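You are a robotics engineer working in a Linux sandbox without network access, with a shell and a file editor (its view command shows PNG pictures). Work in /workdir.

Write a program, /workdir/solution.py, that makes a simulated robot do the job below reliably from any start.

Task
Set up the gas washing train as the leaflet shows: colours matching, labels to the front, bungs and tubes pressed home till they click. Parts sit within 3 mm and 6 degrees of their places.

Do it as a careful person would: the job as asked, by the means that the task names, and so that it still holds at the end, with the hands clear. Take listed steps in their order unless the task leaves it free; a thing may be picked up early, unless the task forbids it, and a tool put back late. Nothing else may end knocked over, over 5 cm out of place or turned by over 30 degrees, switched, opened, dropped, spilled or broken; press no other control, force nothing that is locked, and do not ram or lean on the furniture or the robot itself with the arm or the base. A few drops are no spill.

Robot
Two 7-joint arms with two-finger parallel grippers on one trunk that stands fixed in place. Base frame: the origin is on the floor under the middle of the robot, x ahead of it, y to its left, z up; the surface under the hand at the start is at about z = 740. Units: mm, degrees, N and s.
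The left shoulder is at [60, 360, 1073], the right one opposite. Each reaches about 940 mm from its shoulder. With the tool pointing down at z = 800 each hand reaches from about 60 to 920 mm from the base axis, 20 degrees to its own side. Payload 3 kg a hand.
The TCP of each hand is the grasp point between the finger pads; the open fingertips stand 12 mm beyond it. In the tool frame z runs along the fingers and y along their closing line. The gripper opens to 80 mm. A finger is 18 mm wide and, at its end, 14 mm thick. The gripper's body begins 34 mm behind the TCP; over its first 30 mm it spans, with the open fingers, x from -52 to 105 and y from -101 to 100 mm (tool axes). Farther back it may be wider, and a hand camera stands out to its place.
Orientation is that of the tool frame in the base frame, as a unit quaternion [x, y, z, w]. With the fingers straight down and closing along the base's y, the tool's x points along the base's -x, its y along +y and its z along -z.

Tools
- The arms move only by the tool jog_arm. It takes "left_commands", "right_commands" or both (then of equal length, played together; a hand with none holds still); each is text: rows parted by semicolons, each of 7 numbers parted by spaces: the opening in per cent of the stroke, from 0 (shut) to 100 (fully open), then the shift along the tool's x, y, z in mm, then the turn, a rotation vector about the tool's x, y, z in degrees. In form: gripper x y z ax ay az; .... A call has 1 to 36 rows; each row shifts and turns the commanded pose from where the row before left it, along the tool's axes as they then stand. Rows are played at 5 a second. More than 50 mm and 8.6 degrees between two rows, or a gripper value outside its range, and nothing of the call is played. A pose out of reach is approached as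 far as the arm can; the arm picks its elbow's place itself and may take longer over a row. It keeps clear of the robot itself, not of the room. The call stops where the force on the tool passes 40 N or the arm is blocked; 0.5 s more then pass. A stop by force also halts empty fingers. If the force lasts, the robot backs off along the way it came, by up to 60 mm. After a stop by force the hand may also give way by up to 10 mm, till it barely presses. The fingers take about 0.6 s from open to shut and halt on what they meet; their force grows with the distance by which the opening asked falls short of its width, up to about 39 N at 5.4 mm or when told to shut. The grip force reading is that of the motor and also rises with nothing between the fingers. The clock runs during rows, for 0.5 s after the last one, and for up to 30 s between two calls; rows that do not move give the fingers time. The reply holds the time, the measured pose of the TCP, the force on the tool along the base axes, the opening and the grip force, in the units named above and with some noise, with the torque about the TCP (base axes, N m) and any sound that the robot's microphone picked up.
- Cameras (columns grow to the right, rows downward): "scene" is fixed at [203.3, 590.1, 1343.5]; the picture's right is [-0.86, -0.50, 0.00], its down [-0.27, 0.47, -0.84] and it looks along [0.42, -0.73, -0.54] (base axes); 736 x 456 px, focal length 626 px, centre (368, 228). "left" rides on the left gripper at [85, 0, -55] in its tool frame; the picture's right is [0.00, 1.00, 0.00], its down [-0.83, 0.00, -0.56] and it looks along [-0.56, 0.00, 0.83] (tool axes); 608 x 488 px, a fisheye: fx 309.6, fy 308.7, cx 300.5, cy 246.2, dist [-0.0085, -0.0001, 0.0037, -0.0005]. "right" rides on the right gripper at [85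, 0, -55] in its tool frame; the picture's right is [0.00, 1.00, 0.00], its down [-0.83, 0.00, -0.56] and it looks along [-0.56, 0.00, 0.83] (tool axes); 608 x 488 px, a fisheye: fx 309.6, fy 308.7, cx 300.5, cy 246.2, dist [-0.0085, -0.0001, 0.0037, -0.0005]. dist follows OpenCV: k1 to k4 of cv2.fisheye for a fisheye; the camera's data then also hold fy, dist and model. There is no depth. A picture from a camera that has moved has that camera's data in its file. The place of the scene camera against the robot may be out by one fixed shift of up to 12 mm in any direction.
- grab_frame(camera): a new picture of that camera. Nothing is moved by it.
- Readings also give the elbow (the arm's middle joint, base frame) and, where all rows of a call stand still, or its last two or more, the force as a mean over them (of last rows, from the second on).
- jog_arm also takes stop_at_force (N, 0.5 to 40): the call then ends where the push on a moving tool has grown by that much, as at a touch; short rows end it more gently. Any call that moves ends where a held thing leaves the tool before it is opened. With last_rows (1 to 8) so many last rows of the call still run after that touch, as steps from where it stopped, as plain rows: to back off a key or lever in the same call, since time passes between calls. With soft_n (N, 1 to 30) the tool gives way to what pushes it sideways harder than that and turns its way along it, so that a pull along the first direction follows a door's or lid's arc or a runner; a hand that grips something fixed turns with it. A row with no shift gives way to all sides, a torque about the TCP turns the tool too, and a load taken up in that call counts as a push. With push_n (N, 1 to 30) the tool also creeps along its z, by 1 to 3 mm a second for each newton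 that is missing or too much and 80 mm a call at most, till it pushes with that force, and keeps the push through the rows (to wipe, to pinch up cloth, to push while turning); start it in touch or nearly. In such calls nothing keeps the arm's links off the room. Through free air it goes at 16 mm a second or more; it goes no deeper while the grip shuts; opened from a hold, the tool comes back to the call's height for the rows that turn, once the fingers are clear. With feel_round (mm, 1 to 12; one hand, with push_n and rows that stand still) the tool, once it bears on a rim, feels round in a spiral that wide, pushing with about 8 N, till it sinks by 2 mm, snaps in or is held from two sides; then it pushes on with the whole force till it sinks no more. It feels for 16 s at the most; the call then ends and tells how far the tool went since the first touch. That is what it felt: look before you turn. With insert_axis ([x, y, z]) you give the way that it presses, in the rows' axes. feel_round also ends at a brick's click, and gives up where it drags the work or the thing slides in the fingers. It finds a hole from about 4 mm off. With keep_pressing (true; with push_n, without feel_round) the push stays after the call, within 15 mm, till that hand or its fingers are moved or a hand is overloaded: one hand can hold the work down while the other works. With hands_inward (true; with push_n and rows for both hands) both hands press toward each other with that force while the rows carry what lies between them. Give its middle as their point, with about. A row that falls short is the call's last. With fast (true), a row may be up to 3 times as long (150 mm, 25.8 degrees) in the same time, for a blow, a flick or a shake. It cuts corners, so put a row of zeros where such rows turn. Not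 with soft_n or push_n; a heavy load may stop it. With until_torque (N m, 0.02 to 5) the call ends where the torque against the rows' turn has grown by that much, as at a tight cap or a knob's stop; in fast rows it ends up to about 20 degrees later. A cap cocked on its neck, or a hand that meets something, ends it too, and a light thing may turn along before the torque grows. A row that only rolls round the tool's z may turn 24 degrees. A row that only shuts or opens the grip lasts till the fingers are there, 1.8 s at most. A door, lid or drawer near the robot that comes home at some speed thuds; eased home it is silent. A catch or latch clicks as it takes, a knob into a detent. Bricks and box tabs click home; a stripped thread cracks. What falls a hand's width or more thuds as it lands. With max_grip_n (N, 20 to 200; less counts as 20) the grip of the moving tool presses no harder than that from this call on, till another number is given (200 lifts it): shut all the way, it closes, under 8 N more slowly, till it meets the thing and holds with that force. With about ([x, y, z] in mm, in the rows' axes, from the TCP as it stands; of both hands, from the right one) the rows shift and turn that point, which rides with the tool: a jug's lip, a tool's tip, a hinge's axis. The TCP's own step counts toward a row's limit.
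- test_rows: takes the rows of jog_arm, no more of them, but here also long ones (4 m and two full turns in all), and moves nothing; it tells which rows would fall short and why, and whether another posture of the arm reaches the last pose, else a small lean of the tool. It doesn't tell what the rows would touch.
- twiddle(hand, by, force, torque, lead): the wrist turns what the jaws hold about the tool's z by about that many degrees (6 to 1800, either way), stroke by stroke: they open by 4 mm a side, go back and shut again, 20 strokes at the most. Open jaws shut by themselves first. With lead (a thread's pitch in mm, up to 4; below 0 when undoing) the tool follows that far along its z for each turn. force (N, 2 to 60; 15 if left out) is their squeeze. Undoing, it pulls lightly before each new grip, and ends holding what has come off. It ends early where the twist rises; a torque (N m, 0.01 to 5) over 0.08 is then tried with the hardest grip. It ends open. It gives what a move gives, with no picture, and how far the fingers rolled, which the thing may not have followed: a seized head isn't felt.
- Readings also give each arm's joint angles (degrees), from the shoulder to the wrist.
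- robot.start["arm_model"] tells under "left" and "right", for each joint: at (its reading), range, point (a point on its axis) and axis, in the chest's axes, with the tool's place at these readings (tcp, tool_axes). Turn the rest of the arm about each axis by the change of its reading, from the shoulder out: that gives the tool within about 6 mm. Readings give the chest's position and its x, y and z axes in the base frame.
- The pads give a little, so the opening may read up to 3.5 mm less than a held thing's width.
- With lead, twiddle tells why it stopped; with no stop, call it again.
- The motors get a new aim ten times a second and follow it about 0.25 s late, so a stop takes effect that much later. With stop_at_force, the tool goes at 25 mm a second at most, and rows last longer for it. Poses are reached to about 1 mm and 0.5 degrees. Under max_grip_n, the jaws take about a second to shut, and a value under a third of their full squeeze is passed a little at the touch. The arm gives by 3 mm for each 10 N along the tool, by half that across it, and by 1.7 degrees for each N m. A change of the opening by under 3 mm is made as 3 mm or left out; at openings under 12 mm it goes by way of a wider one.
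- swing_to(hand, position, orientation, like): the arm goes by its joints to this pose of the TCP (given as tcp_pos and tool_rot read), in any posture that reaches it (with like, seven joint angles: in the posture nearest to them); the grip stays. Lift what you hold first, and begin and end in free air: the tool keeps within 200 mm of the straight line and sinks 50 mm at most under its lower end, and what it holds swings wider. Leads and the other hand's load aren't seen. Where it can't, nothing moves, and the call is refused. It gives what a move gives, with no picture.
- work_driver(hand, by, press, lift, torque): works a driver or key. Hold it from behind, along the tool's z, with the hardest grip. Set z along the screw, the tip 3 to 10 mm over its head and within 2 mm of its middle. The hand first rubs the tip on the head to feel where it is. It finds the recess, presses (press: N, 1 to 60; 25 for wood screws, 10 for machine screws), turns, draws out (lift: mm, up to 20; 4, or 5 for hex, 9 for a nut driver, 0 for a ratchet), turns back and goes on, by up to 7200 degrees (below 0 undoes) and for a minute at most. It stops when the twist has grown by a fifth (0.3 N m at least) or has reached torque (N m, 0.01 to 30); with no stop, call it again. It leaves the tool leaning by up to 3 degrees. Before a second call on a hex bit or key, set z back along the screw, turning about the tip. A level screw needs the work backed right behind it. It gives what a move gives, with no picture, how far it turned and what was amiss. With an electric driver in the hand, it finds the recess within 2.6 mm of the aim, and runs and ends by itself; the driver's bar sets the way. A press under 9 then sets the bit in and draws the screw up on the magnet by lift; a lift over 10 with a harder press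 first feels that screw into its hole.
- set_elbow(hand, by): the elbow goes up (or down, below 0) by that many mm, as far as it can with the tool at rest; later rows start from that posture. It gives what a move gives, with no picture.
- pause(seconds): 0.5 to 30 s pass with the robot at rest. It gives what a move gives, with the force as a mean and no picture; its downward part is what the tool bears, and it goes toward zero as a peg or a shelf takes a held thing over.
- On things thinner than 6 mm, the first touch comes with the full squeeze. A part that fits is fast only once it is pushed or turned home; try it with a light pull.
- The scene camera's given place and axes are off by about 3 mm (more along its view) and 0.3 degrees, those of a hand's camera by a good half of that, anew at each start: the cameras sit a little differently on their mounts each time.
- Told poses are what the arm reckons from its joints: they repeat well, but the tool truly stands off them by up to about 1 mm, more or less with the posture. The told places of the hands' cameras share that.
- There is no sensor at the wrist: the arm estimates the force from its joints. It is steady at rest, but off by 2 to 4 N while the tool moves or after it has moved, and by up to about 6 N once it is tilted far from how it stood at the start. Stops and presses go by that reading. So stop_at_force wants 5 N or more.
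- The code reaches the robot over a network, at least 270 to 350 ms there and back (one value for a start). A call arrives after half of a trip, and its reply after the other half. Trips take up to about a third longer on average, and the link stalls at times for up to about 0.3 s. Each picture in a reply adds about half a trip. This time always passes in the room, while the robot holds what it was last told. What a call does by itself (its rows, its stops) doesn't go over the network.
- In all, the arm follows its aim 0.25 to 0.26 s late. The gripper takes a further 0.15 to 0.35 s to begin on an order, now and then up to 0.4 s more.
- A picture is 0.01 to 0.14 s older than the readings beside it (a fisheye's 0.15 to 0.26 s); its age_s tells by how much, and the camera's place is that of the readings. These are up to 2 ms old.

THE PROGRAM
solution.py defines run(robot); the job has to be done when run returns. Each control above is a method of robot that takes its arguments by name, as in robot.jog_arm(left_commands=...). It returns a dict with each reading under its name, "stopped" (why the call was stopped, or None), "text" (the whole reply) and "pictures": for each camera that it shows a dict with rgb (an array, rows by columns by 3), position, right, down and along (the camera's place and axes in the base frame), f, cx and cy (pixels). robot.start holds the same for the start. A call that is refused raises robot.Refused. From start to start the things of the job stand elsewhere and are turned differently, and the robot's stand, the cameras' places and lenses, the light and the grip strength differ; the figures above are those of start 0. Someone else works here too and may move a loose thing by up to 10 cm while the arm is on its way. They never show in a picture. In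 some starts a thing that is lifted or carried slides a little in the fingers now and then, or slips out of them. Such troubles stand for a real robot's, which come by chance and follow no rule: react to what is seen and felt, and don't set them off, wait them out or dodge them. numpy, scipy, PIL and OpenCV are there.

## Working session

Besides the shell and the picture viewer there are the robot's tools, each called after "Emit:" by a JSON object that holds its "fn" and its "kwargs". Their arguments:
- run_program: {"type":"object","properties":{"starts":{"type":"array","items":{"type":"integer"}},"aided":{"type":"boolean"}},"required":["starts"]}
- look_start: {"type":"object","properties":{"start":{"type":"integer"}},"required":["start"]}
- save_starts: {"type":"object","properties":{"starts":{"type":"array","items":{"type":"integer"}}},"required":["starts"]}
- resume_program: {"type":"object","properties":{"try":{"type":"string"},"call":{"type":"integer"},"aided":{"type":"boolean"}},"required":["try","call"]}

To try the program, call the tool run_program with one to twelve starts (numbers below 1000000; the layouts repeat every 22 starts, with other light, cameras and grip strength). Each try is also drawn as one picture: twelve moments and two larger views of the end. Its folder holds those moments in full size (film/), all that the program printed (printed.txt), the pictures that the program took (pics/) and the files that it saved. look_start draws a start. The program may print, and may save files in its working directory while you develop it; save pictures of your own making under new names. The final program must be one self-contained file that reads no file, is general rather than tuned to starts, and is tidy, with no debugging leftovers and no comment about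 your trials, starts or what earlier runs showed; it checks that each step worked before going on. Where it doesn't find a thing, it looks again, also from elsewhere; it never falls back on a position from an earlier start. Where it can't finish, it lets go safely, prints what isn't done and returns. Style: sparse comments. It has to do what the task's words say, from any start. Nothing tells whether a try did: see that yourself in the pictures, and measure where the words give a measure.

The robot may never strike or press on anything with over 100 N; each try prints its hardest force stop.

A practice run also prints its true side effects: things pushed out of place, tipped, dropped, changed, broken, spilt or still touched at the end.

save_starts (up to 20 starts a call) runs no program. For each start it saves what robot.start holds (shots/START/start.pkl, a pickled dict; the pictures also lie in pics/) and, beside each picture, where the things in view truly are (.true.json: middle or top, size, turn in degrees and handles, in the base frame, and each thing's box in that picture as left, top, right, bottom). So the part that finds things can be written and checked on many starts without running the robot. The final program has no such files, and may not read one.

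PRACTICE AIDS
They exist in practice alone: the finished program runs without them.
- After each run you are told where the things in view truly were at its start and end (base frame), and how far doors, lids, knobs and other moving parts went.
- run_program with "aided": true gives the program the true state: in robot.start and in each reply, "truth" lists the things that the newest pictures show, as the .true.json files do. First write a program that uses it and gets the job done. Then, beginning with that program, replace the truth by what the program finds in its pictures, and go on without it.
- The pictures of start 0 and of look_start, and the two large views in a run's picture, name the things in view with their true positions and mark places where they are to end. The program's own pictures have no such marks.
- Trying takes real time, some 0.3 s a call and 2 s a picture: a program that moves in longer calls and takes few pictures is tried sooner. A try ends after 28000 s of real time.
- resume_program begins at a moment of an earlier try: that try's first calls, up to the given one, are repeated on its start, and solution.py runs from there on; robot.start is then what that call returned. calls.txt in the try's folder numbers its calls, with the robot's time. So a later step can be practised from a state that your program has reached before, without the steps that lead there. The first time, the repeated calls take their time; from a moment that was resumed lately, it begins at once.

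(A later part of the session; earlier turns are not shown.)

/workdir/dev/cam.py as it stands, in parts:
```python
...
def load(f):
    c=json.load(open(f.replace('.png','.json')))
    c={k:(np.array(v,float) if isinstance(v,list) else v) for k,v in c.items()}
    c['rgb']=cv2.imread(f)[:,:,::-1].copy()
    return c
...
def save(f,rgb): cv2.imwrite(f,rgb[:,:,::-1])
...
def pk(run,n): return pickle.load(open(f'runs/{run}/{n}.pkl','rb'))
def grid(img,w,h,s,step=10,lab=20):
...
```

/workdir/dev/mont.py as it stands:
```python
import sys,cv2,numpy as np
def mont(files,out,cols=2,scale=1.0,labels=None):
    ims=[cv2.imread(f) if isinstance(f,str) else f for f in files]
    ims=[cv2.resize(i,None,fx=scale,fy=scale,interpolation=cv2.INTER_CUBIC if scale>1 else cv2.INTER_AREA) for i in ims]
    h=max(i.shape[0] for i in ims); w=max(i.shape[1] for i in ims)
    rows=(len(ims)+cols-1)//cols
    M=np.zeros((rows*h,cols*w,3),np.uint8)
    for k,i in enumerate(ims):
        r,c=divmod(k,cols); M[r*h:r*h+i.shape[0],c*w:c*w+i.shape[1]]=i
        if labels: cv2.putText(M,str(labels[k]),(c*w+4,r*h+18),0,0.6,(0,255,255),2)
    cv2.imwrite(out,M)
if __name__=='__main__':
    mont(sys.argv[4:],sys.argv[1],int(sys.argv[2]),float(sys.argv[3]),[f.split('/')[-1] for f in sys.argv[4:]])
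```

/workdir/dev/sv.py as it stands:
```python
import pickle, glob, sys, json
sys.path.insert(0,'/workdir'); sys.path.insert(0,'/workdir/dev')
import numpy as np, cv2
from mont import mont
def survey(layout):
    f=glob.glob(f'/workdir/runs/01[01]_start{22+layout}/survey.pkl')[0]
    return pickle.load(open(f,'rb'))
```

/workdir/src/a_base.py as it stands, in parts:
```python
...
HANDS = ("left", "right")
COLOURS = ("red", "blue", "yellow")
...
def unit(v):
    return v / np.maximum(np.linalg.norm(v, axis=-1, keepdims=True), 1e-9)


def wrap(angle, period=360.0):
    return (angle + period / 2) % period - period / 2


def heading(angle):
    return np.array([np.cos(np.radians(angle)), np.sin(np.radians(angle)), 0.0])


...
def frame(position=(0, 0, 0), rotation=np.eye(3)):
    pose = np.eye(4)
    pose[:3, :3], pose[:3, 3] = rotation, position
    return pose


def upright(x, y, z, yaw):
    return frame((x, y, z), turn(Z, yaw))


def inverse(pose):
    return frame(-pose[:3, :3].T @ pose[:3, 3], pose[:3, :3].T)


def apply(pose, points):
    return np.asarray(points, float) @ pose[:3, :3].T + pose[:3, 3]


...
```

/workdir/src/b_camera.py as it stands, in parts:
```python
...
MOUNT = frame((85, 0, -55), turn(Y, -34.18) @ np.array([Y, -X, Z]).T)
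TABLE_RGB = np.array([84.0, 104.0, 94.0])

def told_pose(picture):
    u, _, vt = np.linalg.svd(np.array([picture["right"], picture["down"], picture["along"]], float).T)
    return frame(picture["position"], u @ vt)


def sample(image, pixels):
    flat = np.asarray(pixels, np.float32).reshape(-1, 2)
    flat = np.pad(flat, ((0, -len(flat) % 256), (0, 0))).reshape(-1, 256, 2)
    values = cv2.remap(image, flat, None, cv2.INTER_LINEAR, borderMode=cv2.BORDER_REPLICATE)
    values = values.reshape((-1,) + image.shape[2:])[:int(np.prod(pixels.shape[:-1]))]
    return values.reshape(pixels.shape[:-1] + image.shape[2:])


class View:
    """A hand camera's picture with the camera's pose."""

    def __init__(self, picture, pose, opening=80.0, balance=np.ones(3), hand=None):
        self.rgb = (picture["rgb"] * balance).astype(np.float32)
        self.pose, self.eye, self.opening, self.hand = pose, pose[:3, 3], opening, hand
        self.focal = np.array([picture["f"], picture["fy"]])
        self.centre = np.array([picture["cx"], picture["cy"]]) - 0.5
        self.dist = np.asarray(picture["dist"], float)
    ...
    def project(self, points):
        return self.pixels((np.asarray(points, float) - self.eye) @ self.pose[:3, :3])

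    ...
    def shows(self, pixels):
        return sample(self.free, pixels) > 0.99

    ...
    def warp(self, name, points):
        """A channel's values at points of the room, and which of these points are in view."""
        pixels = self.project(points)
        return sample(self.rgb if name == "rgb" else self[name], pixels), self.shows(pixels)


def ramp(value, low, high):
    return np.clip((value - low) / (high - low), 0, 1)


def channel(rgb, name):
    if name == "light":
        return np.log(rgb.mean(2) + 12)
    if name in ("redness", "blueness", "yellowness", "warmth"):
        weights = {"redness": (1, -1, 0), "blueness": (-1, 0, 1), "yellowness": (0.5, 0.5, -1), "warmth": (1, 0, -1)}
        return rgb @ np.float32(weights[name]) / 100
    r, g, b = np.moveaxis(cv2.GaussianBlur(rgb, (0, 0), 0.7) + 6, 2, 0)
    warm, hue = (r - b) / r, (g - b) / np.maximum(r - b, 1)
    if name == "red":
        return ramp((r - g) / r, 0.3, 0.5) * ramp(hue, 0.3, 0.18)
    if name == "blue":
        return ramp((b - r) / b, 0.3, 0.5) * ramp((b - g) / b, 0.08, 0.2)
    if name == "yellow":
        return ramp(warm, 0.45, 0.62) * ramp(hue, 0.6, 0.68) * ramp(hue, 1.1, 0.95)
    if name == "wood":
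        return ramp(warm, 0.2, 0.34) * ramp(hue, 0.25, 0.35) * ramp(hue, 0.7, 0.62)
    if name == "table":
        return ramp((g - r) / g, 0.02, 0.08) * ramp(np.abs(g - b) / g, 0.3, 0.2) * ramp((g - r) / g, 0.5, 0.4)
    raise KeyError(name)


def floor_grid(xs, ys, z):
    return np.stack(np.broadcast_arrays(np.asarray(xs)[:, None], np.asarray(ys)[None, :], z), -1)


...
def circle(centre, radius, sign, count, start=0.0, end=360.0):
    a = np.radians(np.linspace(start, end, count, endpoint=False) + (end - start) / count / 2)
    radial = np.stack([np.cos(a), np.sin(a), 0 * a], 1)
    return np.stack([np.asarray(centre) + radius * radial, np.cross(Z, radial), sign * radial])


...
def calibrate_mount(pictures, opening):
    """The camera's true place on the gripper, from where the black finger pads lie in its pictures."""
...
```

View /workdir/view/sv1.png

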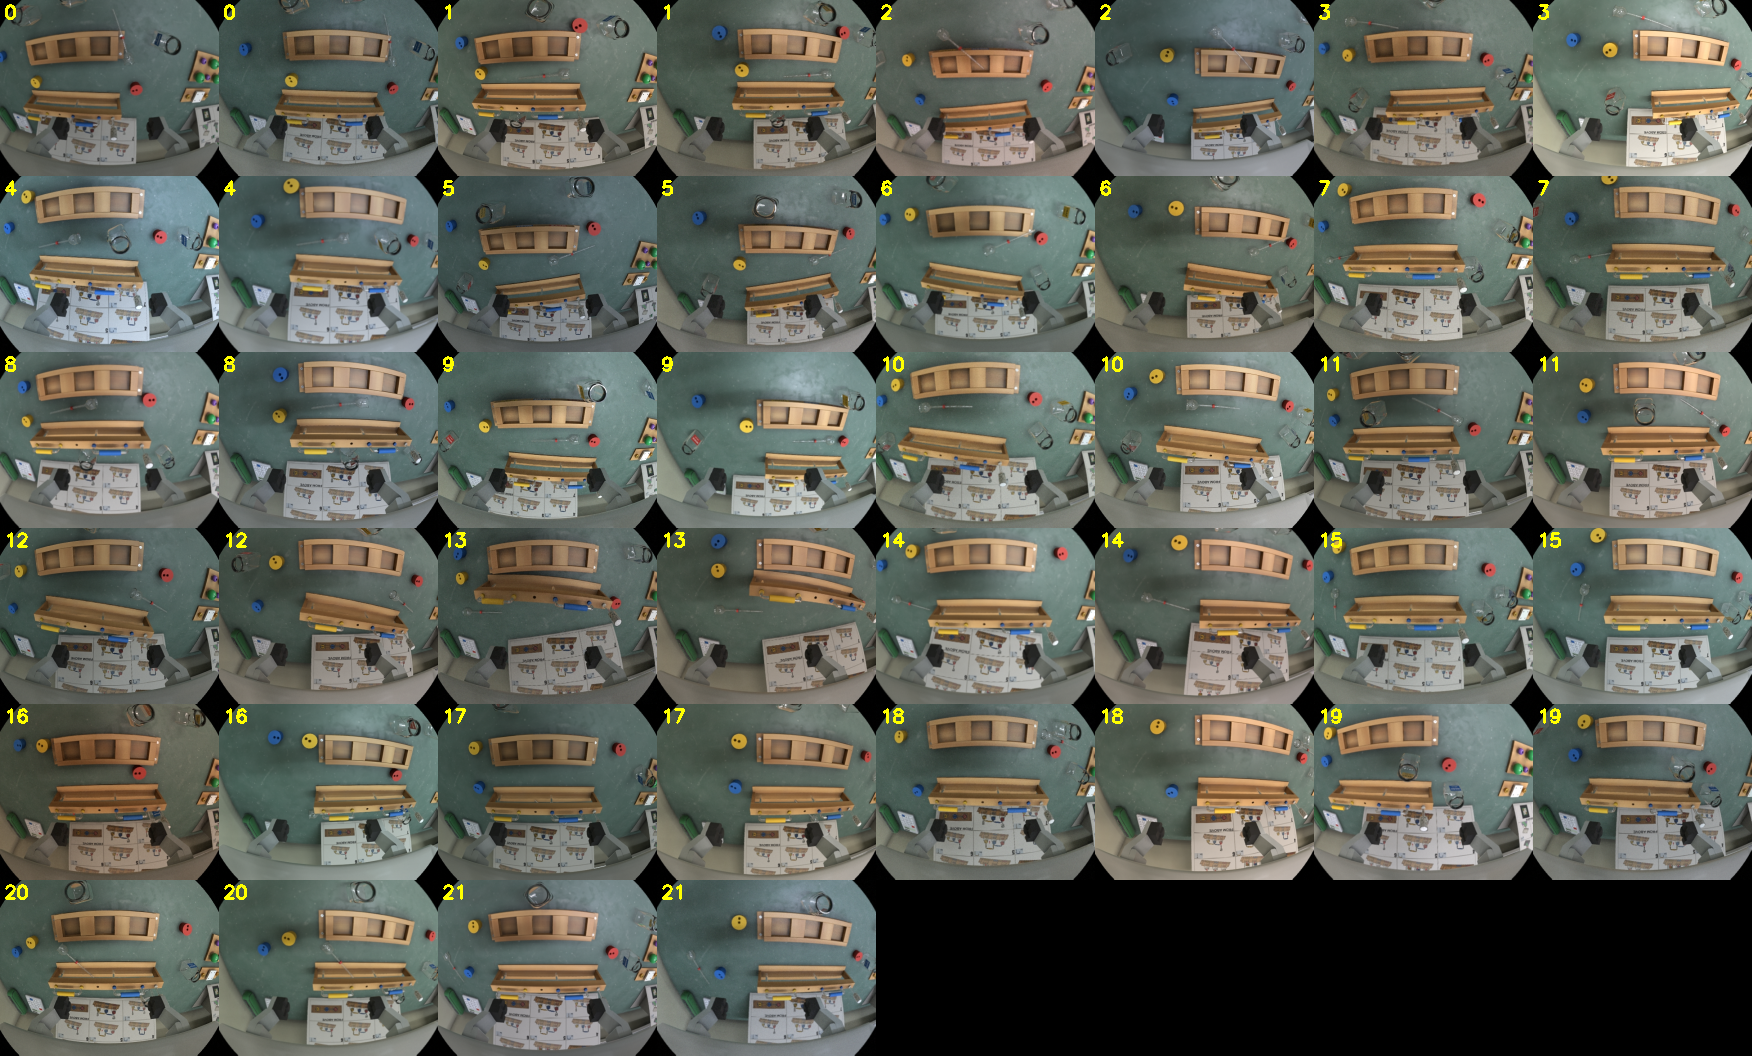

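```bash
cd /workdir && cat > dev/t3.py <<'EOF'
import sys; sys.path.insert(0,'dev')
from sv import *
exec(open('src/a_base.py').read()); exec(open('src/b_camera.py').read())
for l in (2,3,16):
    st,out,truth=survey(l)
    for o in out:
        v=View(o[1],told_pose(o[1]),hand=o[0])
        px=v.rgb[v.free>0]
        r,g,b=px.T
        tb=px[(g>r*0.97)&(np.abs(g-b)<0.25*g)]
        print(l,o[0],np.median(tb,0),len(tb)*100//len(px), 'body',v.rgb[455:480,250:350].mean((0,1)).round())
for l in range(22):
    st,out,truth=survey(l)
    for f in glob.glob(f'shots/{l}/pics/*.true.json'):
        for t in json.load(open(f))['things']:
            if t['name'] in truth and np.abs(np.array(t['centre'])-truth[t['name']]['centre']).max()>2: print('moved',l,t['name'],t['centre'],truth[t['name']]['centre'])
EOF
python3 dev/t3.py
```

```text
2 left [ 98. 106.  99.] 82 body [139. 126. 118.]
2 left [ 97. 105.  98.] 77 body [137. 122. 114.]
2 left [91. 98. 91.] 66 body [127. 116. 108.]
2 left [106. 115. 107.] 68 body [148. 136. 127.]
2 left [90. 98. 90.] 69 body [133. 123. 115.]
2 left [ 92. 100.  92.] 61 body [144. 131. 125.]
2 left [111. 119. 112.] 69 body [155. 144. 138.]
2 right [ 96. 114. 113.] 95 body [137. 139. 141.]
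2 right [ 90. 108. 108.] 91 body [146. 147. 151.]
2 right [80. 96. 96.] 82 body [135. 138. 140.]
2 right [ 87. 104. 102.] 91 body [133. 136. 137.]
2 right [ 90. 106. 106.] 91 body [109. 113. 107.]
2 right [ 95. 112. 113.] 83 body [122. 125. 120.]
2 right [ 85.  99. 100.] 93 body [102. 105. 100.]
3 left [104. 119. 109.] 85 body [135. 131. 122.]
3 left [ 90. 103.  93.] 80 body [111. 107.  98.]
3 left [87. 99. 90.] 63 body [103.  99.  88.]
3 left [ 89. 103.  93.] 66 body [114. 112. 103.]
3 left [ 92. 106.  96.] 69 body [130. 128. 119.]
3 left [ 89. 102.  92.] 58 body [139. 134. 126.]
3 left [ 91. 104.  95.] 76 body [128. 125. 118.]
3 right [126. 142. 129.] 93 body [155. 152. 137.]
3 right [114. 131. 120.] 88 body [161. 159. 147.]
3 right [118. 134. 122.] 77 body [174. 169. 154.]
3 right [117. 132. 118.] 89 body [152. 151. 135.]
3 right [126. 140. 128.] 89 body [147. 147. 132.]
3 right [114. 129. 120.] 81 body [140. 130. 108.]
3 right [139. 156. 142.] 89 body [162. 161. 144.]
16 left [85. 90. 76.] 80 body [118. 104.  88.]
16 left [84. 88. 74.] 75 body [131. 115.  98.]
16 left [71. 75. 62.] 53 body [112.  94.  76.]
16 left [94. 99. 84.] 58 body [130. 116.  99.]
16 left [82. 87. 73.] 63 body [110. 100.  81.]
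16 left [76. 80. 66.] 55 body [108.  95.  78.]
16 left [91. 96. 81.] 70 body [123. 109.  95.]
16 right [ 88. 109. 102.] 94 body [126. 133. 128.]
16 right [ 89. 112. 104.] 89 body [141. 149. 144.]
16 right [ 82. 103.  95.] 77 body [135. 144. 138.]
16 right [ 86. 106.  98.] 90 body [124. 133. 126.]
16 right [ 91. 112. 105.] 93 body [105. 114. 102.]
16 right [ 88. 109. 103.] 86 body [114. 123. 110.]
16 right [ 93. 114. 107.] 94 body [112. 122. 108.]
moved 0 sodium ball [649.0, 400.0, 763.0] [649.0, 520.0, 763.0]
moved 0 chloride ball [649.0, 460.0, 772.0] [711.0, 400.0, 772.0]
moved 0 sodium ball [711.0, 460.0, 763.0] [649.0, 520.0, 763.0]
moved 0 sodium ball [649.0, 400.0, 763.0] [649.0, 520.0, 763.0]
moved 0 chloride ball [649.0, 460.0, 772.0] [711.0, 400.0, 772.0]
moved 0 sodium ball [711.0, 460.0, 763.0] [649.0, 520.0, 763.0]
moved 0 sodium ball [649.0, 400.0, 763.0] [649.0, 520.0, 763.0]
moved 0 chloride ball [649.0, 460.0, 772.0] [711.0, 400.0, 772.0]
moved 0 sodium ball [711.0, 460.0, 763.0] [649.0, 520.0, 763.0]
moved 3 chloride ball [711.0, 500.0, 772.0] [649.0, 560.0, 772.0]
moved 3 chloride ball [711.0, 500.0, 772.0] [649.0, 560.0, 772.0]
moved 3 chloride ball [711.0, 500.0, 772.0] [649.0, 560.0, 772.0]
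moved 4 sodium ball [599.0, 450.0, 763.0] [599.0, 570.0, 763.0]
moved 4 chloride ball [599.0, 510.0, 772.0] [661.0, 450.0, 772.0]
moved 4 sodium ball [661.0, 510.0, 763.0] [599.0, 570.0, 763.0]
moved 4 sodium ball [599.0, 450.0, 763.0] [599.0, 570.0, 763.0]
moved 4 chloride ball [599.0, 510.0, 772.0] [661.0, 450.0, 772.0]
moved 4 sodium ball [661.0, 510.0, 763.0] [599.0, 570.0, 763.0]
moved 4 sodium ball [599.0, 450.0, 763.0] [599.0, 570.0, 763.0]
moved 4 chloride ball [599.0, 510.0, 772.0] [661.0, 450.0, 772.0]
moved 4 sodium ball [661.0, 510.0, 763.0] [599.0, 570.0, 763.0]
moved 5 chloride ball [761.0, 450.0, 772.0] [699.0, 510.0, 772.0]
moved 5 chloride ball [761.0, 450.0, 772.0] [699.0, 510.0, 772.0]
moved 5 chloride ball [761.0, 450.0, 772.0] [699.0, 510.0, 772.0]
moved 6 chloride ball [711.0, 500.0, 772.0] [649.0, 560.0, 772.0]
moved 6 sodium ball [711.0, 560.0, 763.0] [649.0, 500.0, 763.0]
moved 6 chloride ball [711.0, 500.0, 772.0] [649.0, 560.0, 772.0]
moved 6 sodium ball [711.0, 560.0, 763.0] [649.0, 500.0, 763.0]
moved 6 chloride ball [711.0, 500.0, 772.0] [649.0, 560.0, 772.0]
moved 6 sodium ball [711.0, 560.0, 763.0] [649.0, 500.0, 763.0]
moved 7 sodium ball [599.0, 450.0, 763.0] [599.0, 570.0, 763.0]
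moved 7 chloride ball [599.0, 510.0, 772.0] [661.0, 450.0, 772.0]
moved 7 sodium ball [661.0, 510.0, 763.0] [599.0, 570.0, 763.0]
moved 7 sodium ball [599.0, 450.0, 763.0] [599.0, 570.0, 763.0]
moved 7 chloride ball [599.0, 510.0, 772.0] [661.0, 450.0, 772.0]
moved 7 sodium ball [661.0, 510.0, 763.0] [599.0, 570.0, 763.0]
moved 7 sodium ball [599.0, 450.0, 763.0] [599.0, 570.0, 763.0]
moved 7 chloride ball [599.0, 510.0, 772.0] [661.0, 450.0, 772.0]
moved 7 sodium ball [661.0, 510.0, 763.0] [599.0, 570.0, 763.0]
moved 8 sodium ball [599.0, 450.0, 763.0] [599.0, 570.0, 763.0]
moved 8 chloride ball [599.0, 510.0, 772.0] [661.0, 450.0, 772.0]
moved 8 sodium ball [661.0, 510.0, 763.0] [599.0, 570.0, 763.0]
moved 8 sodium ball [599.0, 450.0, 763.0] [599.0, 570.0, 763.0]
moved 8 chloride ball [599.0, 510.0, 772.0] [661.0, 450.0, 772.0]
moved 8 sodium ball [661.0, 510.0, 763.0] [599.0, 570.0, 763.0]
moved 8 sodium ball [599.0, 450.0, 763.0] [599.0, 570.0, 763.0]
moved 8 chloride ball [599.0, 510.0, 772.0] [661.0, 450.0, 772.0]
moved 8 sodium ball [661.0, 510.0, 763.0] [599.0, 570.0, 763.0]
moved 10 sodium ball [599.0, 450.0, 763.0] [599.0, 570.0, 763.0]
moved 10 chloride ball [599.0, 510.0, 772.0] [661.0, 450.0, 772.0]
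moved 10 sodium ball [661.0, 510.0, 763.0] [599.0, 570.0, 763.0]
moved 10 sodium ball [599.0, 450.0, 763.0] [599.0, 570.0, 763.0]
moved 10 chloride ball [599.0, 510.0, 772.0] [661.0, 450.0, 772.0]
moved 10 sodium ball [661.0, 510.0, 763.0] [599.0, 570.0, 763.0]
moved 10 sodium ball [599.0, 450.0, 763.0] [599.0, 570.0, 763.0]
moved 10 chloride ball [599.0, 510.0, 772.0] [661.0, 450.0, 772.0]
moved 10 sodium ball [661.0, 510.0, 763.0] [599.0, 570.0, 763.0]
moved 11 sodium ball [599.0, 450.0, 763.0] [599.0, 570.0, 763.0]
moved 11 sodium ball [599.0, 450.0, 763.0] [599.0, 570.0, 763.0]
moved 11 sodium ball [599.0, 450.0, 763.0] [599.0, 570.0, 763.0]
moved 12 sodium ball [599.0, 450.0, 763.0] [661.0, 510.0, 763.0]
moved 12 chloride ball [599.0, 510.0, 772.0] [661.0, 450.0, 772.0]
moved 12 sodium ball [599.0, 450.0, 763.0] [661.0, 510.0, 763.0]
moved 12 chloride ball [599.0, 510.0, 772.0] [661.0, 450.0, 772.0]
moved 12 sodium ball [599.0, 450.0, 763.0] [661.0, 510.0, 763.0]
moved 12 chloride ball [599.0, 510.0, 772.0] [661.0, 450.0, 772.0]
moved 15 sodium ball [599.0, 450.0, 763.0] [599.0, 570.0, 763.0]
moved 15 chloride ball [599.0, 510.0, 772.0] [661.0, 450.0, 772.0]
moved 15 sodium ball [661.0, 510.0, 763.0] [599.0, 570.0, 763.0]
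moved 15 sodium ball [599.0, 450.0, 763.0] [599.0, 570.0, 763.0]
moved 15 chloride ball [599.0, 510.0, 772.0] [661.0, 450.0, 772.0]
moved 15 sodium ball [661.0, 510.0, 763.0] [599.0, 570.0, 763.0]
moved 15 sodium ball [599.0, 450.0, 763.0] [599.0, 570.0, 763.0]
moved 15 chloride ball [599.0, 510.0, 772.0] [661.0, 450.0, 772.0]
moved 15 sodium ball [661.0, 510.0, 763.0] [599.0, 570.0, 763.0]
moved 17 chloride ball [711.0, 500.0, 772.0] [649.0, 560.0, 772.0]
moved 17 sodium ball [711.0, 560.0, 763.0] [649.0, 500.0, 763.0]
moved 17 chloride ball [711.0, 500.0, 772.0] [649.0, 560.0, 772.0]
moved 17 sodium ball [711.0, 560.0, 763.0] [649.0, 500.0, 763.0]
moved 17 chloride ball [711.0, 500.0, 772.0] [649.0, 560.0, 772.0]
moved 17 sodium ball [711.0, 560.0, 763.0] [649.0, 500.0, 763.0]
moved 18 chloride ball [599.0, 560.0, 772.0] [661.0, 500.0, 772.0]
moved 18 chloride ball [599.0, 560.0, 772.0] [661.0, 500.0, 772.0]
moved 18 chloride ball [599.0, 560.0, 772.0] [661.0, 500.0, 772.0]
moved 19 chloride ball [599.0, 460.0, 772.0] [661.0, 400.0, 772.0]
moved 19 chloride ball [661.0, 520.0, 772.0] [661.0, 400.0, 772.0]
moved 19 sodium ball [599.0, 400.0, 763.0] [599.0, 520.0, 763.0]
moved 19 chloride ball [599.0, 460.0, 772.0] [661.0, 400.0, 772.0]
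moved 19 chloride ball [661.0, 520.0, 772.0] [661.0, 400.0, 772.0]
moved 19 sodium ball [599.0, 400.0, 763.0] [599.0, 520.0, 763.0]
moved 19 chloride ball [599.0, 460.0, 772.0] [661.0, 400.0, 772.0]
moved 19 chloride ball [661.0, 520.0, 772.0] [661.0, 400.0, 772.0]
moved 19 sodium ball [599.0, 400.0, 763.0] [599.0, 520.0, 763.0]
moved 20 sodium ball [649.0, 620.0, 763.0] [649.0, 500.0, 763.0]
moved 20 chloride ball [711.0, 620.0, 772.0] [649.0, 560.0, 772.0]
moved 20 sodium ball [649.0, 620.0, 763.0] [649.0, 500.0, 763.0]
moved 20 chloride ball [711.0, 620.0, 772.0] [649.0, 560.0, 772.0]
moved 20 sodium ball [649.0, 620.0, 763.0] [649.0, 500.0, 763.0]
moved 20 chloride ball [711.0, 620.0, 772.0] [649.0, 560.0, 772.0]
```

```bash
cd /workdir && cat >> dev/sv.py <<'EOF'
import os
def src(*names):
    import glob
    g={}
    for f in sorted(glob.glob('/workdir/src/*.py')):
        exec(compile(open(f).read(),f,'exec'),g)
    return g
G=src(); globals().update({k:v for k,v in G.items() if not k.startswith('__')})
def views(layout):
    st,out,truth=survey(layout)
    for f in glob.glob(f'/workdir/shots/{layout}/pics/*.true.json'):
        for t in json.load(open(f))['things']: truth.setdefault(t['name'],t)
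    res=[]
    for h in HANDS:
        pics=[o for o in out if o[0]==h]
        cf=f'/workdir/dev/cache/m{layout}{h}.npy'
        if not os.path.exists(cf): np.save(cf,calibrate_mount([o[1] for o in pics[:3]],pics[0][3]))
        m=np.load(cf)
        p0=frame(st[h+'_tcp_pos'],Rotation.from_quat(st[h+'_tool_rot']).as_matrix())
        tm=inverse(p0)@told_pose(st['pictures'][h])
        bal=white_balance([o[1] for o in pics[:2]])
        res+=[View(o[1],told_pose(o[1])@inverse(tm)@m,o[3],bal,h) for o in pics]
    return res,truth
def bgr(rgb,gain=1.3): return np.clip(rgb[:,:,::-1]*gain,0,255).astype(np.uint8).copy()
EOF
mkdir -p dev/cache && python3 - <<'EOF'
import re
s=open('/workdir/src/b_camera.py').read()
s=s.replace('''class View:''','''def white_balance(pictures):
    """Gains that give the bench, which fills most of these pictures, its usual tint."""
    bench = np.median(np.concatenate([p["rgb"][30:330, 120:480].reshape(-1, 3) for p in pictures]), 0)
    return TABLE_RGB / bench


class View:''')
s=s.replace("TABLE_RGB = np.array([84.0, 104.0, 94.0])","TABLE_RGB = np.array([94.0, 111.0, 106.0])")
open('/workdir/src/b_camera.py','w').write(s)
EOF
cat > dev/t4.py <<'EOF'
import sys; sys.path.insert(0,'dev')
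from sv import *
S={}
def add(n,v,P):
    px=v.project(P); ok=v.shows(px)&(np.linalg.norm(np.array(P)-v.eye,axis=-1)<450)
    if ok.any(): S.setdefault(n,[]).append(sample(v.rgb,px)[ok])
for l in range(22):
    vs,T=views(l)
    for v in vs:
        for c in COLOURS:
            t=T[c+' bung']; p=np.array(t['centre'])+(0,0,13); u=heading(t['yaw']); w=np.cross(Z,u)
            add(c+' bung',v,[p-11*u,p+11*w,p-11*w])
            d=unit((v.eye-p)*(1,1,0))
            if (v.eye[2]-766)<1.5*np.linalg.norm((v.eye-p)[:2]): add(c+' side',v,[p+18*d-13*Z])
        for c,n in zip(COLOURS,('generator','wash','trap')):
            t=T[n+' bottle']; f=heading(t['yaw']-90); p=np.array(t['centre'])+25*f; w=np.cross(Z,f)
            k=unit(v.eye-p)@f
            if abs(k)>0.45: add(c+(' label front' if k>0 else ' label back'),v,[p+a*w+b*Z for a in (-10,0,10) for b in (-11,0,11)])
            add('rim',v,circle(np.array(t['centre'])+(0,0,41),19.2,1,8)[0])
        for c in COLOURS[1:]:
            t=T[c+' link tube']; p=np.array(t['centre'])+(0,0,51); add(c+' sleeve',v,[p+a*heading(t['yaw']) for a in (-12,0,12)])
        t=T['tubing rack']; p=np.array(t['centre'])+(0,0,43); add('rack top',v,[p+a*heading(t['yaw']) for a in (-120,0,40,160)])
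        add('table',v,[(420,y,740) for y in (-400,-300,300,400)])
        t=T['leaflet']; f=heading(t['yaw']+90); p=np.array(t['centre'])*(1,1,0)-97*f+740*Z
        add('leaflet',v,[p+a*heading(t['yaw'])+b*(0.5*f+0.866*Z) for a in (-200,-150,-50,50,150,200) for b in (20,100,180)])
        ty=T['peg board']['centre'][1]-450 if 'peg board' in T else None
        if ty is not None: add('wall',v,[(x,ty-600,z) for x in (500,600,700) for z in (770,820)])
for n,s in S.items():
    s=np.concatenate(s)+6; r,g,b=s.T
    q=lambda a:np.round(np.percentile(a,[5,25,50,75,95]),2)
    print(f'{n:18s} n{len(s):5d} lr/g {q(np.log(r/g))} lb/g {q(np.log(b/g))} L {np.percentile(s.mean(1),[10,50,90]).round()}')
EOF
python3 dev/t4.py
```

```text
rim                n 3011 lr/g [-0.16 -0.12 -0.08 -0.04  0.07] lb/g [-0.13 -0.05 -0.03 -0.    0.03] L [46. 70. 99.]
yellow label front n  198 lr/g [0.06 0.12 0.15 0.18 0.22] lb/g [-1.08 -0.99 -0.87 -0.62 -0.41] L [ 69.  81. 102.]
table              n  264 lr/g [-0.19 -0.17 -0.16 -0.14 -0.13] lb/g [-0.07 -0.05 -0.02 -0.    0.02] L [ 88. 111. 134.]
red bung           n  484 lr/g [0.79 0.85 0.89 0.92 0.96] lb/g [-0.06 -0.04 -0.03 -0.01  0.01] L [ 95. 115. 131.]
red side           n  109 lr/g [0.84 0.9  0.94 1.01 1.07] lb/g [-0.3  -0.18 -0.13 -0.09 -0.04] L [29. 37. 48.]
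yellow bung        n  555 lr/g [0.13 0.16 0.18 0.19 0.21] lb/g [-1.06 -1.   -0.92 -0.82 -0.77] L [136. 168. 187.]
yellow side        n  145 lr/g [0.16 0.18 0.2  0.21 0.23] lb/g [-1.33 -1.21 -1.14 -1.08 -1.02] L [42. 48. 73.]
blue sleeve        n  443 lr/g [-0.75 -0.71 -0.65 -0.58 -0.53] lb/g [0.5  0.53 0.55 0.57 0.59] L [ 91. 110. 137.]
yellow sleeve      n  467 lr/g [0.13 0.16 0.17 0.19 0.21] lb/g [-1.08 -0.99 -0.91 -0.84 -0.78] L [126. 167. 192.]
rack top           n  611 lr/g [0.14 0.19 0.21 0.22 0.25] lb/g [-0.38 -0.35 -0.32 -0.26 -0.17] L [115. 151. 188.]
leaflet            n 1103 lr/g [-0.04 -0.02 -0.01  0.01  0.07] lb/g [-0.08 -0.01  0.    0.02  0.04] L [122. 151. 183.]
blue label back    n  161 lr/g [-0.32 -0.22 -0.16 -0.1  -0.04] lb/g [-0.03  0.05  0.12  0.19  0.28] L [ 60.  77. 102.]
blue bung          n  497 lr/g [-0.72 -0.67 -0.61 -0.52 -0.47] lb/g [0.49 0.52 0.54 0.56 0.59] L [100. 124. 141.]
blue side          n  120 lr/g [-0.82 -0.75 -0.71 -0.68 -0.62] lb/g [0.42 0.48 0.53 0.55 0.57] L [30. 43. 60.]
red label front    n  151 lr/g [0.39 0.6  0.78 0.89 0.97] lb/g [-0.23 -0.13 -0.1  -0.07 -0.03] L [50. 67. 93.]
yellow label back  n  270 lr/g [-0.09 -0.02  0.07  0.11  0.16] lb/g [-0.62 -0.43 -0.28 -0.12 -0.02] L [ 62.  86. 110.]
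wall               n  263 lr/g [-0.22 -0.19 -0.17 -0.01  0.01] lb/g [-0.1  -0.08 -0.07 -0.06 -0.05] L [ 72.  86. 125.]
blue label front   n  322 lr/g [-0.75 -0.6  -0.48 -0.38 -0.25] lb/g [0.22 0.34 0.41 0.46 0.54] L [51. 68. 87.]
red label back     n  166 lr/g [-0.08  0.04  0.19  0.35  0.56] lb/g [-0.15 -0.08 -0.06 -0.03 -0.  ] L [ 56.  74. 104.]
```

```bash
cd /workdir && python3 - <<'EOF'
s=open('/workdir/src/b_camera.py').read()
a=s.index('def channel(rgb, name):'); b=s.index('def floor_grid')
s=s[:a]+'''def channel(rgb, name):
    """Brightness, the strength of a colour (for edges), or how surely a pixel is of a colour (0 to 1)."""
    if name == "light":
        return np.log(rgb.mean(2) + 12)
    if name in STRENGTHS:
        return rgb @ np.float32(STRENGTHS[name]) / 100
    red, green, blue = np.moveaxis(np.log(cv2.GaussianBlur(rgb, (0, 0), 0.7) + 6), 2, 0)
    r, b = red - green, blue - green
    if name == "red":
        return ramp(r - 0.7 * np.abs(b), 0.05, 0.6)
    if name == "blue":
        return ramp(np.minimum(b, -r), 0.06, 0.42)
    if name == "yellow":
        return ramp(-b - 1.5 * np.abs(r - 0.1), 0.22, 0.65)
    if name == "wood":
        return ramp(r, 0.0, 0.12) * ramp(-b, 0.05, 0.18) * ramp(-b - 1.5 * r, 0.45, 0.3) * ramp(r + b, 0.3, 0.15)
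    if name == "bench":
        return ramp(np.abs(r + 0.2), 0.14, 0.09) * ramp(np.abs(b + 0.03), 0.2, 0.13)
    raise KeyError(name)


'''+s[b:]
s=s.replace('''TABLE_RGB = np''','''STRENGTHS = {"redness": (1, -1, 0), "blueness": (-1, 0, 1), "yellowness": (0.5, 0.5, -1), "warmth": (1, 0, -1)}
TABLE_RGB = np''')
open('/workdir/src/b_camera.py','w').write(s)
EOF
cat > dev/t5.py <<'EOF'
import sys; sys.path.insert(0,'dev')
from sv import *
ims=[]
xs=np.arange(1150,300,-2.); ys=np.arange(700,-750,-2.)
def mos(vs,name,z):
    P=floor_grid(xs,ys,z); s=0;w=0
    for v in vs:
        val,ok=v.warp(name,P); wt=ok*(300/np.linalg.norm(P-v.eye,axis=-1))**4
        s=s+val*(wt[...,None] if val.ndim==3 else wt); w=w+wt
    return s/np.maximum(w,1e-6)[...,None] if s.ndim==3 else s/np.maximum(w,1e-6)
for l in (13,16):
    vs,T=views(l)
    ims.append(bgr(mos(vs,'rgb',750)))
    P=floor_grid(xs,ys,740)
    b=np.sort([np.prod(v.warp('bench',P),0) for v in vs],0)[-1]
    ims.append(bgr(np.dstack([mos(vs,'wood',763),b,mos(vs,'wood',826)])*255,1))
    ims.append(bgr(np.dstack([mos(vs,'red',766),mos(vs,'yellow',766),mos(vs,'blue',766)])*255,1))
mont([ims[i] for i in (0,3,1,4,2,5)],'view/m.png',cols=2)
EOF
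python3 dev/t5.py
```

```text
(no output)
```

View /workdir/view/m.png

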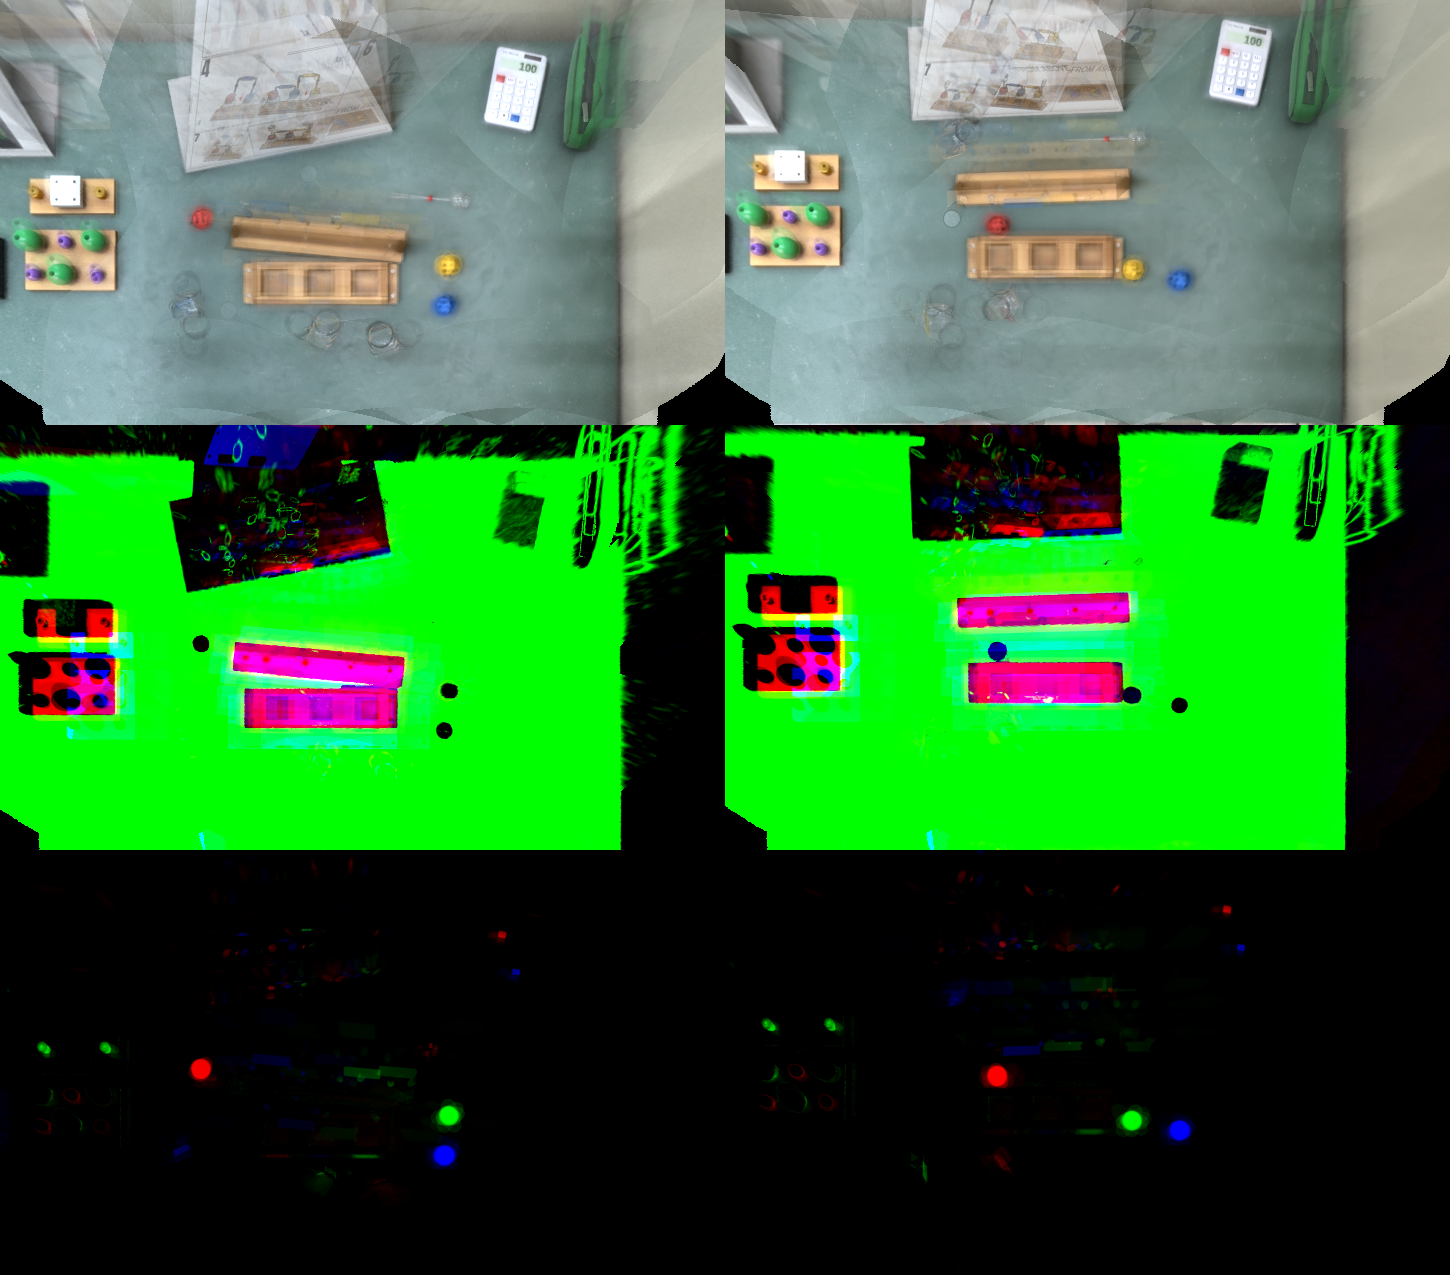

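```bash
cd /workdir && ls runs/005_start12/*.pkl runs/008_start12/*.pkl | xargs -n1 basename | tr '\n' ' ' && python3 - <<'EOF'
import sys; sys.path.insert(0,'dev')
from cam import *; from mont import mont
ims=[];L=[]
for run,n in [('005_start12','funnel_top'),('005_start12','blink_side'),('005_start12','blink_top'),('005_start12','gen_top'),('008_start12','d0'),('008_start12','d1'),('008_start12','b0'),('008_start12','b1'),('008_start12','b2')]:
    c=pk(run,n)
    if not isinstance(c,dict) or 'rgb' not in c: print(type(c), c.keys() if isinstance(c,dict) else len(c)); c=[x for x in (c.values() if isinstance(c,dict) else c) if isinstance(x,dict) and 'rgb' in x][0]
    ims.append(np.clip(c['rgb'][:,:,::-1]*1.3,0,255).astype(np.uint8).copy()); L.append(n)
mont(ims,'view/m.png',cols=3,labels=L)
EOF
```

```text
blink_side.pkl blink_top.pkl blue_side.pkl blue_top.pkl funnel_top.pkl gen_side.pkl gen_top.pkl red_top.pkl tray_all.pkl tray_front.pkl tray_l.pkl tray_r.pkl wash_side.pkl wash_top.pkl yellow_top.pkl ylink_side.pkl ylink_top.pkl b0.pkl b1.pkl b2.pkl b3.pkl d0.pkl d1.pkl d2.pkl y0.pkl y1.pkl y2.pkl y3.pkl 
```

View /workdir/view/m.png

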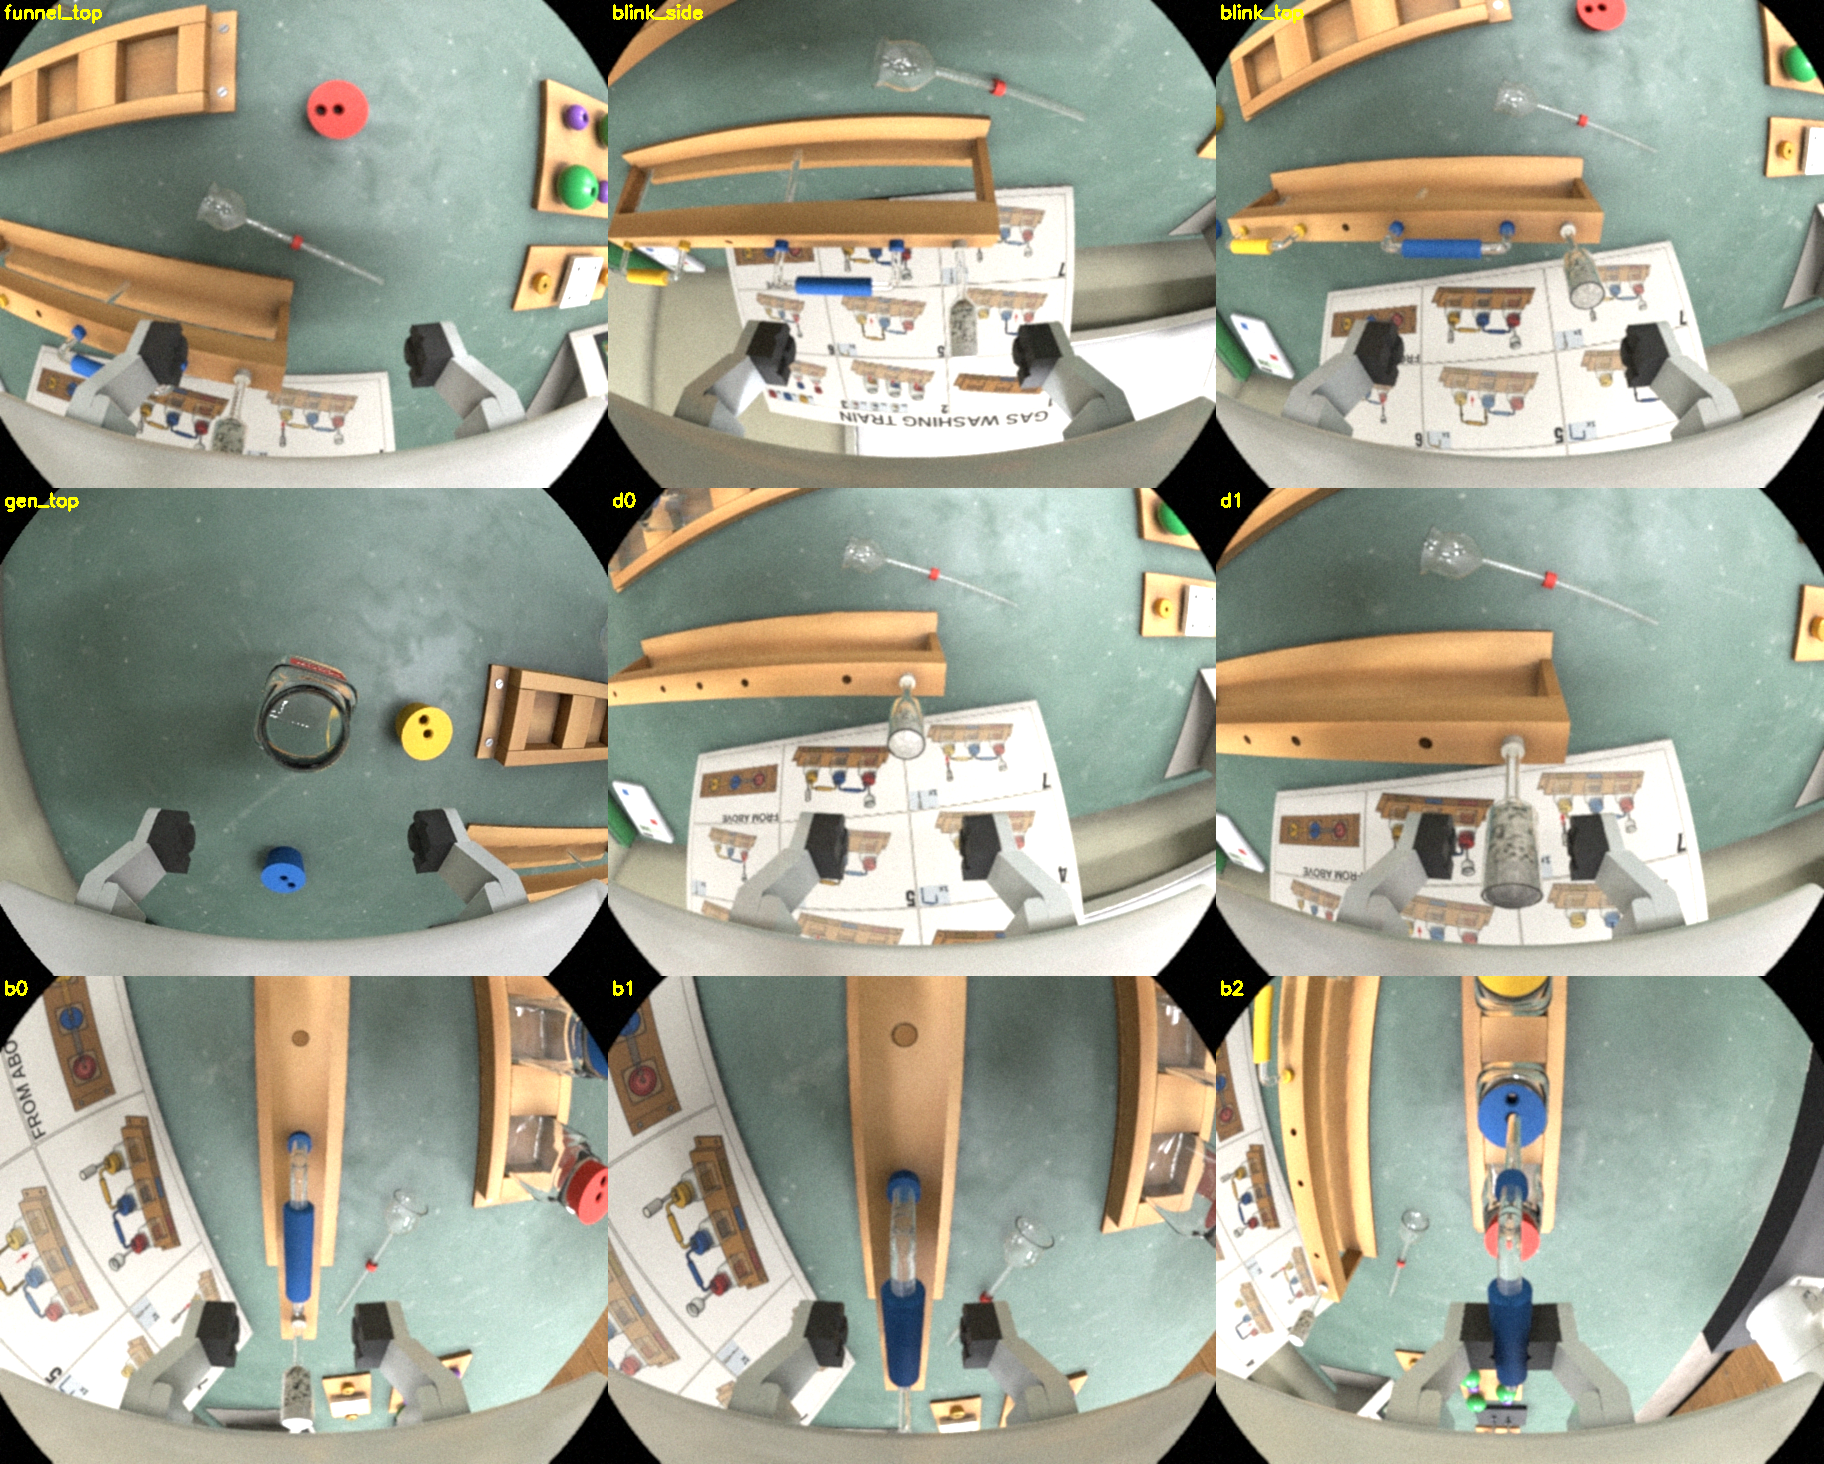

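```bash
cd /workdir && cat > dev/t6.py <<'EOF'
import sys; sys.path.insert(0,'dev')
from sv import *
import cam
def gpv(v,o,u,w,W,H,s,step=10,lab=20):
    a=(np.arange(int(W*s))+.5)/s-W/2; b=(np.arange(int(H*s))+.5)/s-H/2
    P=np.array(o,float)+a[None,:,None]*u+b[:,None,None]*w
    return cam.grid(bgr(v.warp('rgb',P)[0]),W,H,s,step,lab)
if __name__=='__main__':
    vs,T=views(12)
    t=T['tubing rack']; u=heading(t['yaw']); n=np.cross(Z,u); c=np.array(t['centre'])*(1,1,0)
    ims=[gpv(vs[12],c+826*Z+100*u,u,-n,200,100,4),gpv(vs[2],c+790*Z-100*u-12*n,u,-Z,200,120,4)]
    t=T['leaflet']; u=heading(t['yaw']); n=np.cross(Z,u); c=np.array(t['centre'])*(1,1,0)
    ims+=[gpv(vs[4],c+870*Z-210*u,n,-Z,300,300,2.2,20,40),gpv(vs[11],c+870*Z+210*u,n,-Z,300,300,2.2,20,40)]
    mont(ims,'view/m.png',cols=2)
    for l in range(22):
        st,out,T=survey(l)
        for f in glob.glob(f'/workdir/shots/{l}/pics/*.true.json'):
            for t in json.load(open(f))['things']: T.setdefault(t['name'],t)
        r=T['tubing rack']; R=inverse(upright(*r['centre'][:2],0,r['yaw']))
        print(l,r['size'],T['leaflet']['size'],[ (apply(R,T[n]['centre'])[:2].round().tolist(),wrap(T[n]['yaw']-r['yaw'])) for n in ('drying tube','blue link tube','yellow link tube')]) if l%3==0 else 0
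EOF
python3 dev/t6.py
```

```text
0 [340.0, 60.0, 86.0] [420.0, 193.0, 265.0] [([-145.0, -0.0], 0.0), ([-65.0, 1.0], 0.0), ([104.0, 1.0], 0.0)]
3 [340.0, 60.0, 86.0] [420.0, 193.0, 265.0] [([-144.0, -2.0], 0.0), ([-64.0, -1.0], 0.0), ([105.0, 0.0], 0.0)]
6 [340.0, 60.0, 86.0] [420.0, 193.0, 265.0] [([-145.0, -1.0], 0.0), ([-64.0, -0.0], 0.0), ([105.0, 1.0], 0.0)]
9 [340.0, 60.0, 86.0] [420.0, 193.0, 265.0] [([-146.0, 1.0], 0.0), ([-65.0, 1.0], 0.0), ([104.0, -1.0], 0.0)]
12 [340.0, 60.0, 86.0] [420.0, 193.0, 265.0] [([-145.0, 1.0], 0.0), ([-64.0, 1.0], 0.0), ([105.0, -1.0], 0.0)]
15 [340.0, 60.0, 86.0] [420.0, 193.0, 265.0] [([-145.0, 0.0], 0.0), ([-65.0, 0.0], 0.0), ([104.0, 0.0], 0.0)]
18 [340.0, 60.0, 86.0] [420.0, 193.0, 265.0] [([-145.0, 0.0], 0.0), ([-65.0, -0.0], 0.0), ([104.0, -0.0], 0.0)]
21 [340.0, 60.0, 86.0] [420.0, 193.0, 265.0] [([-145.0, 0.0], 0.0), ([-65.0, 0.0], 0.0), ([104.0, 0.0], 0.0)]
```

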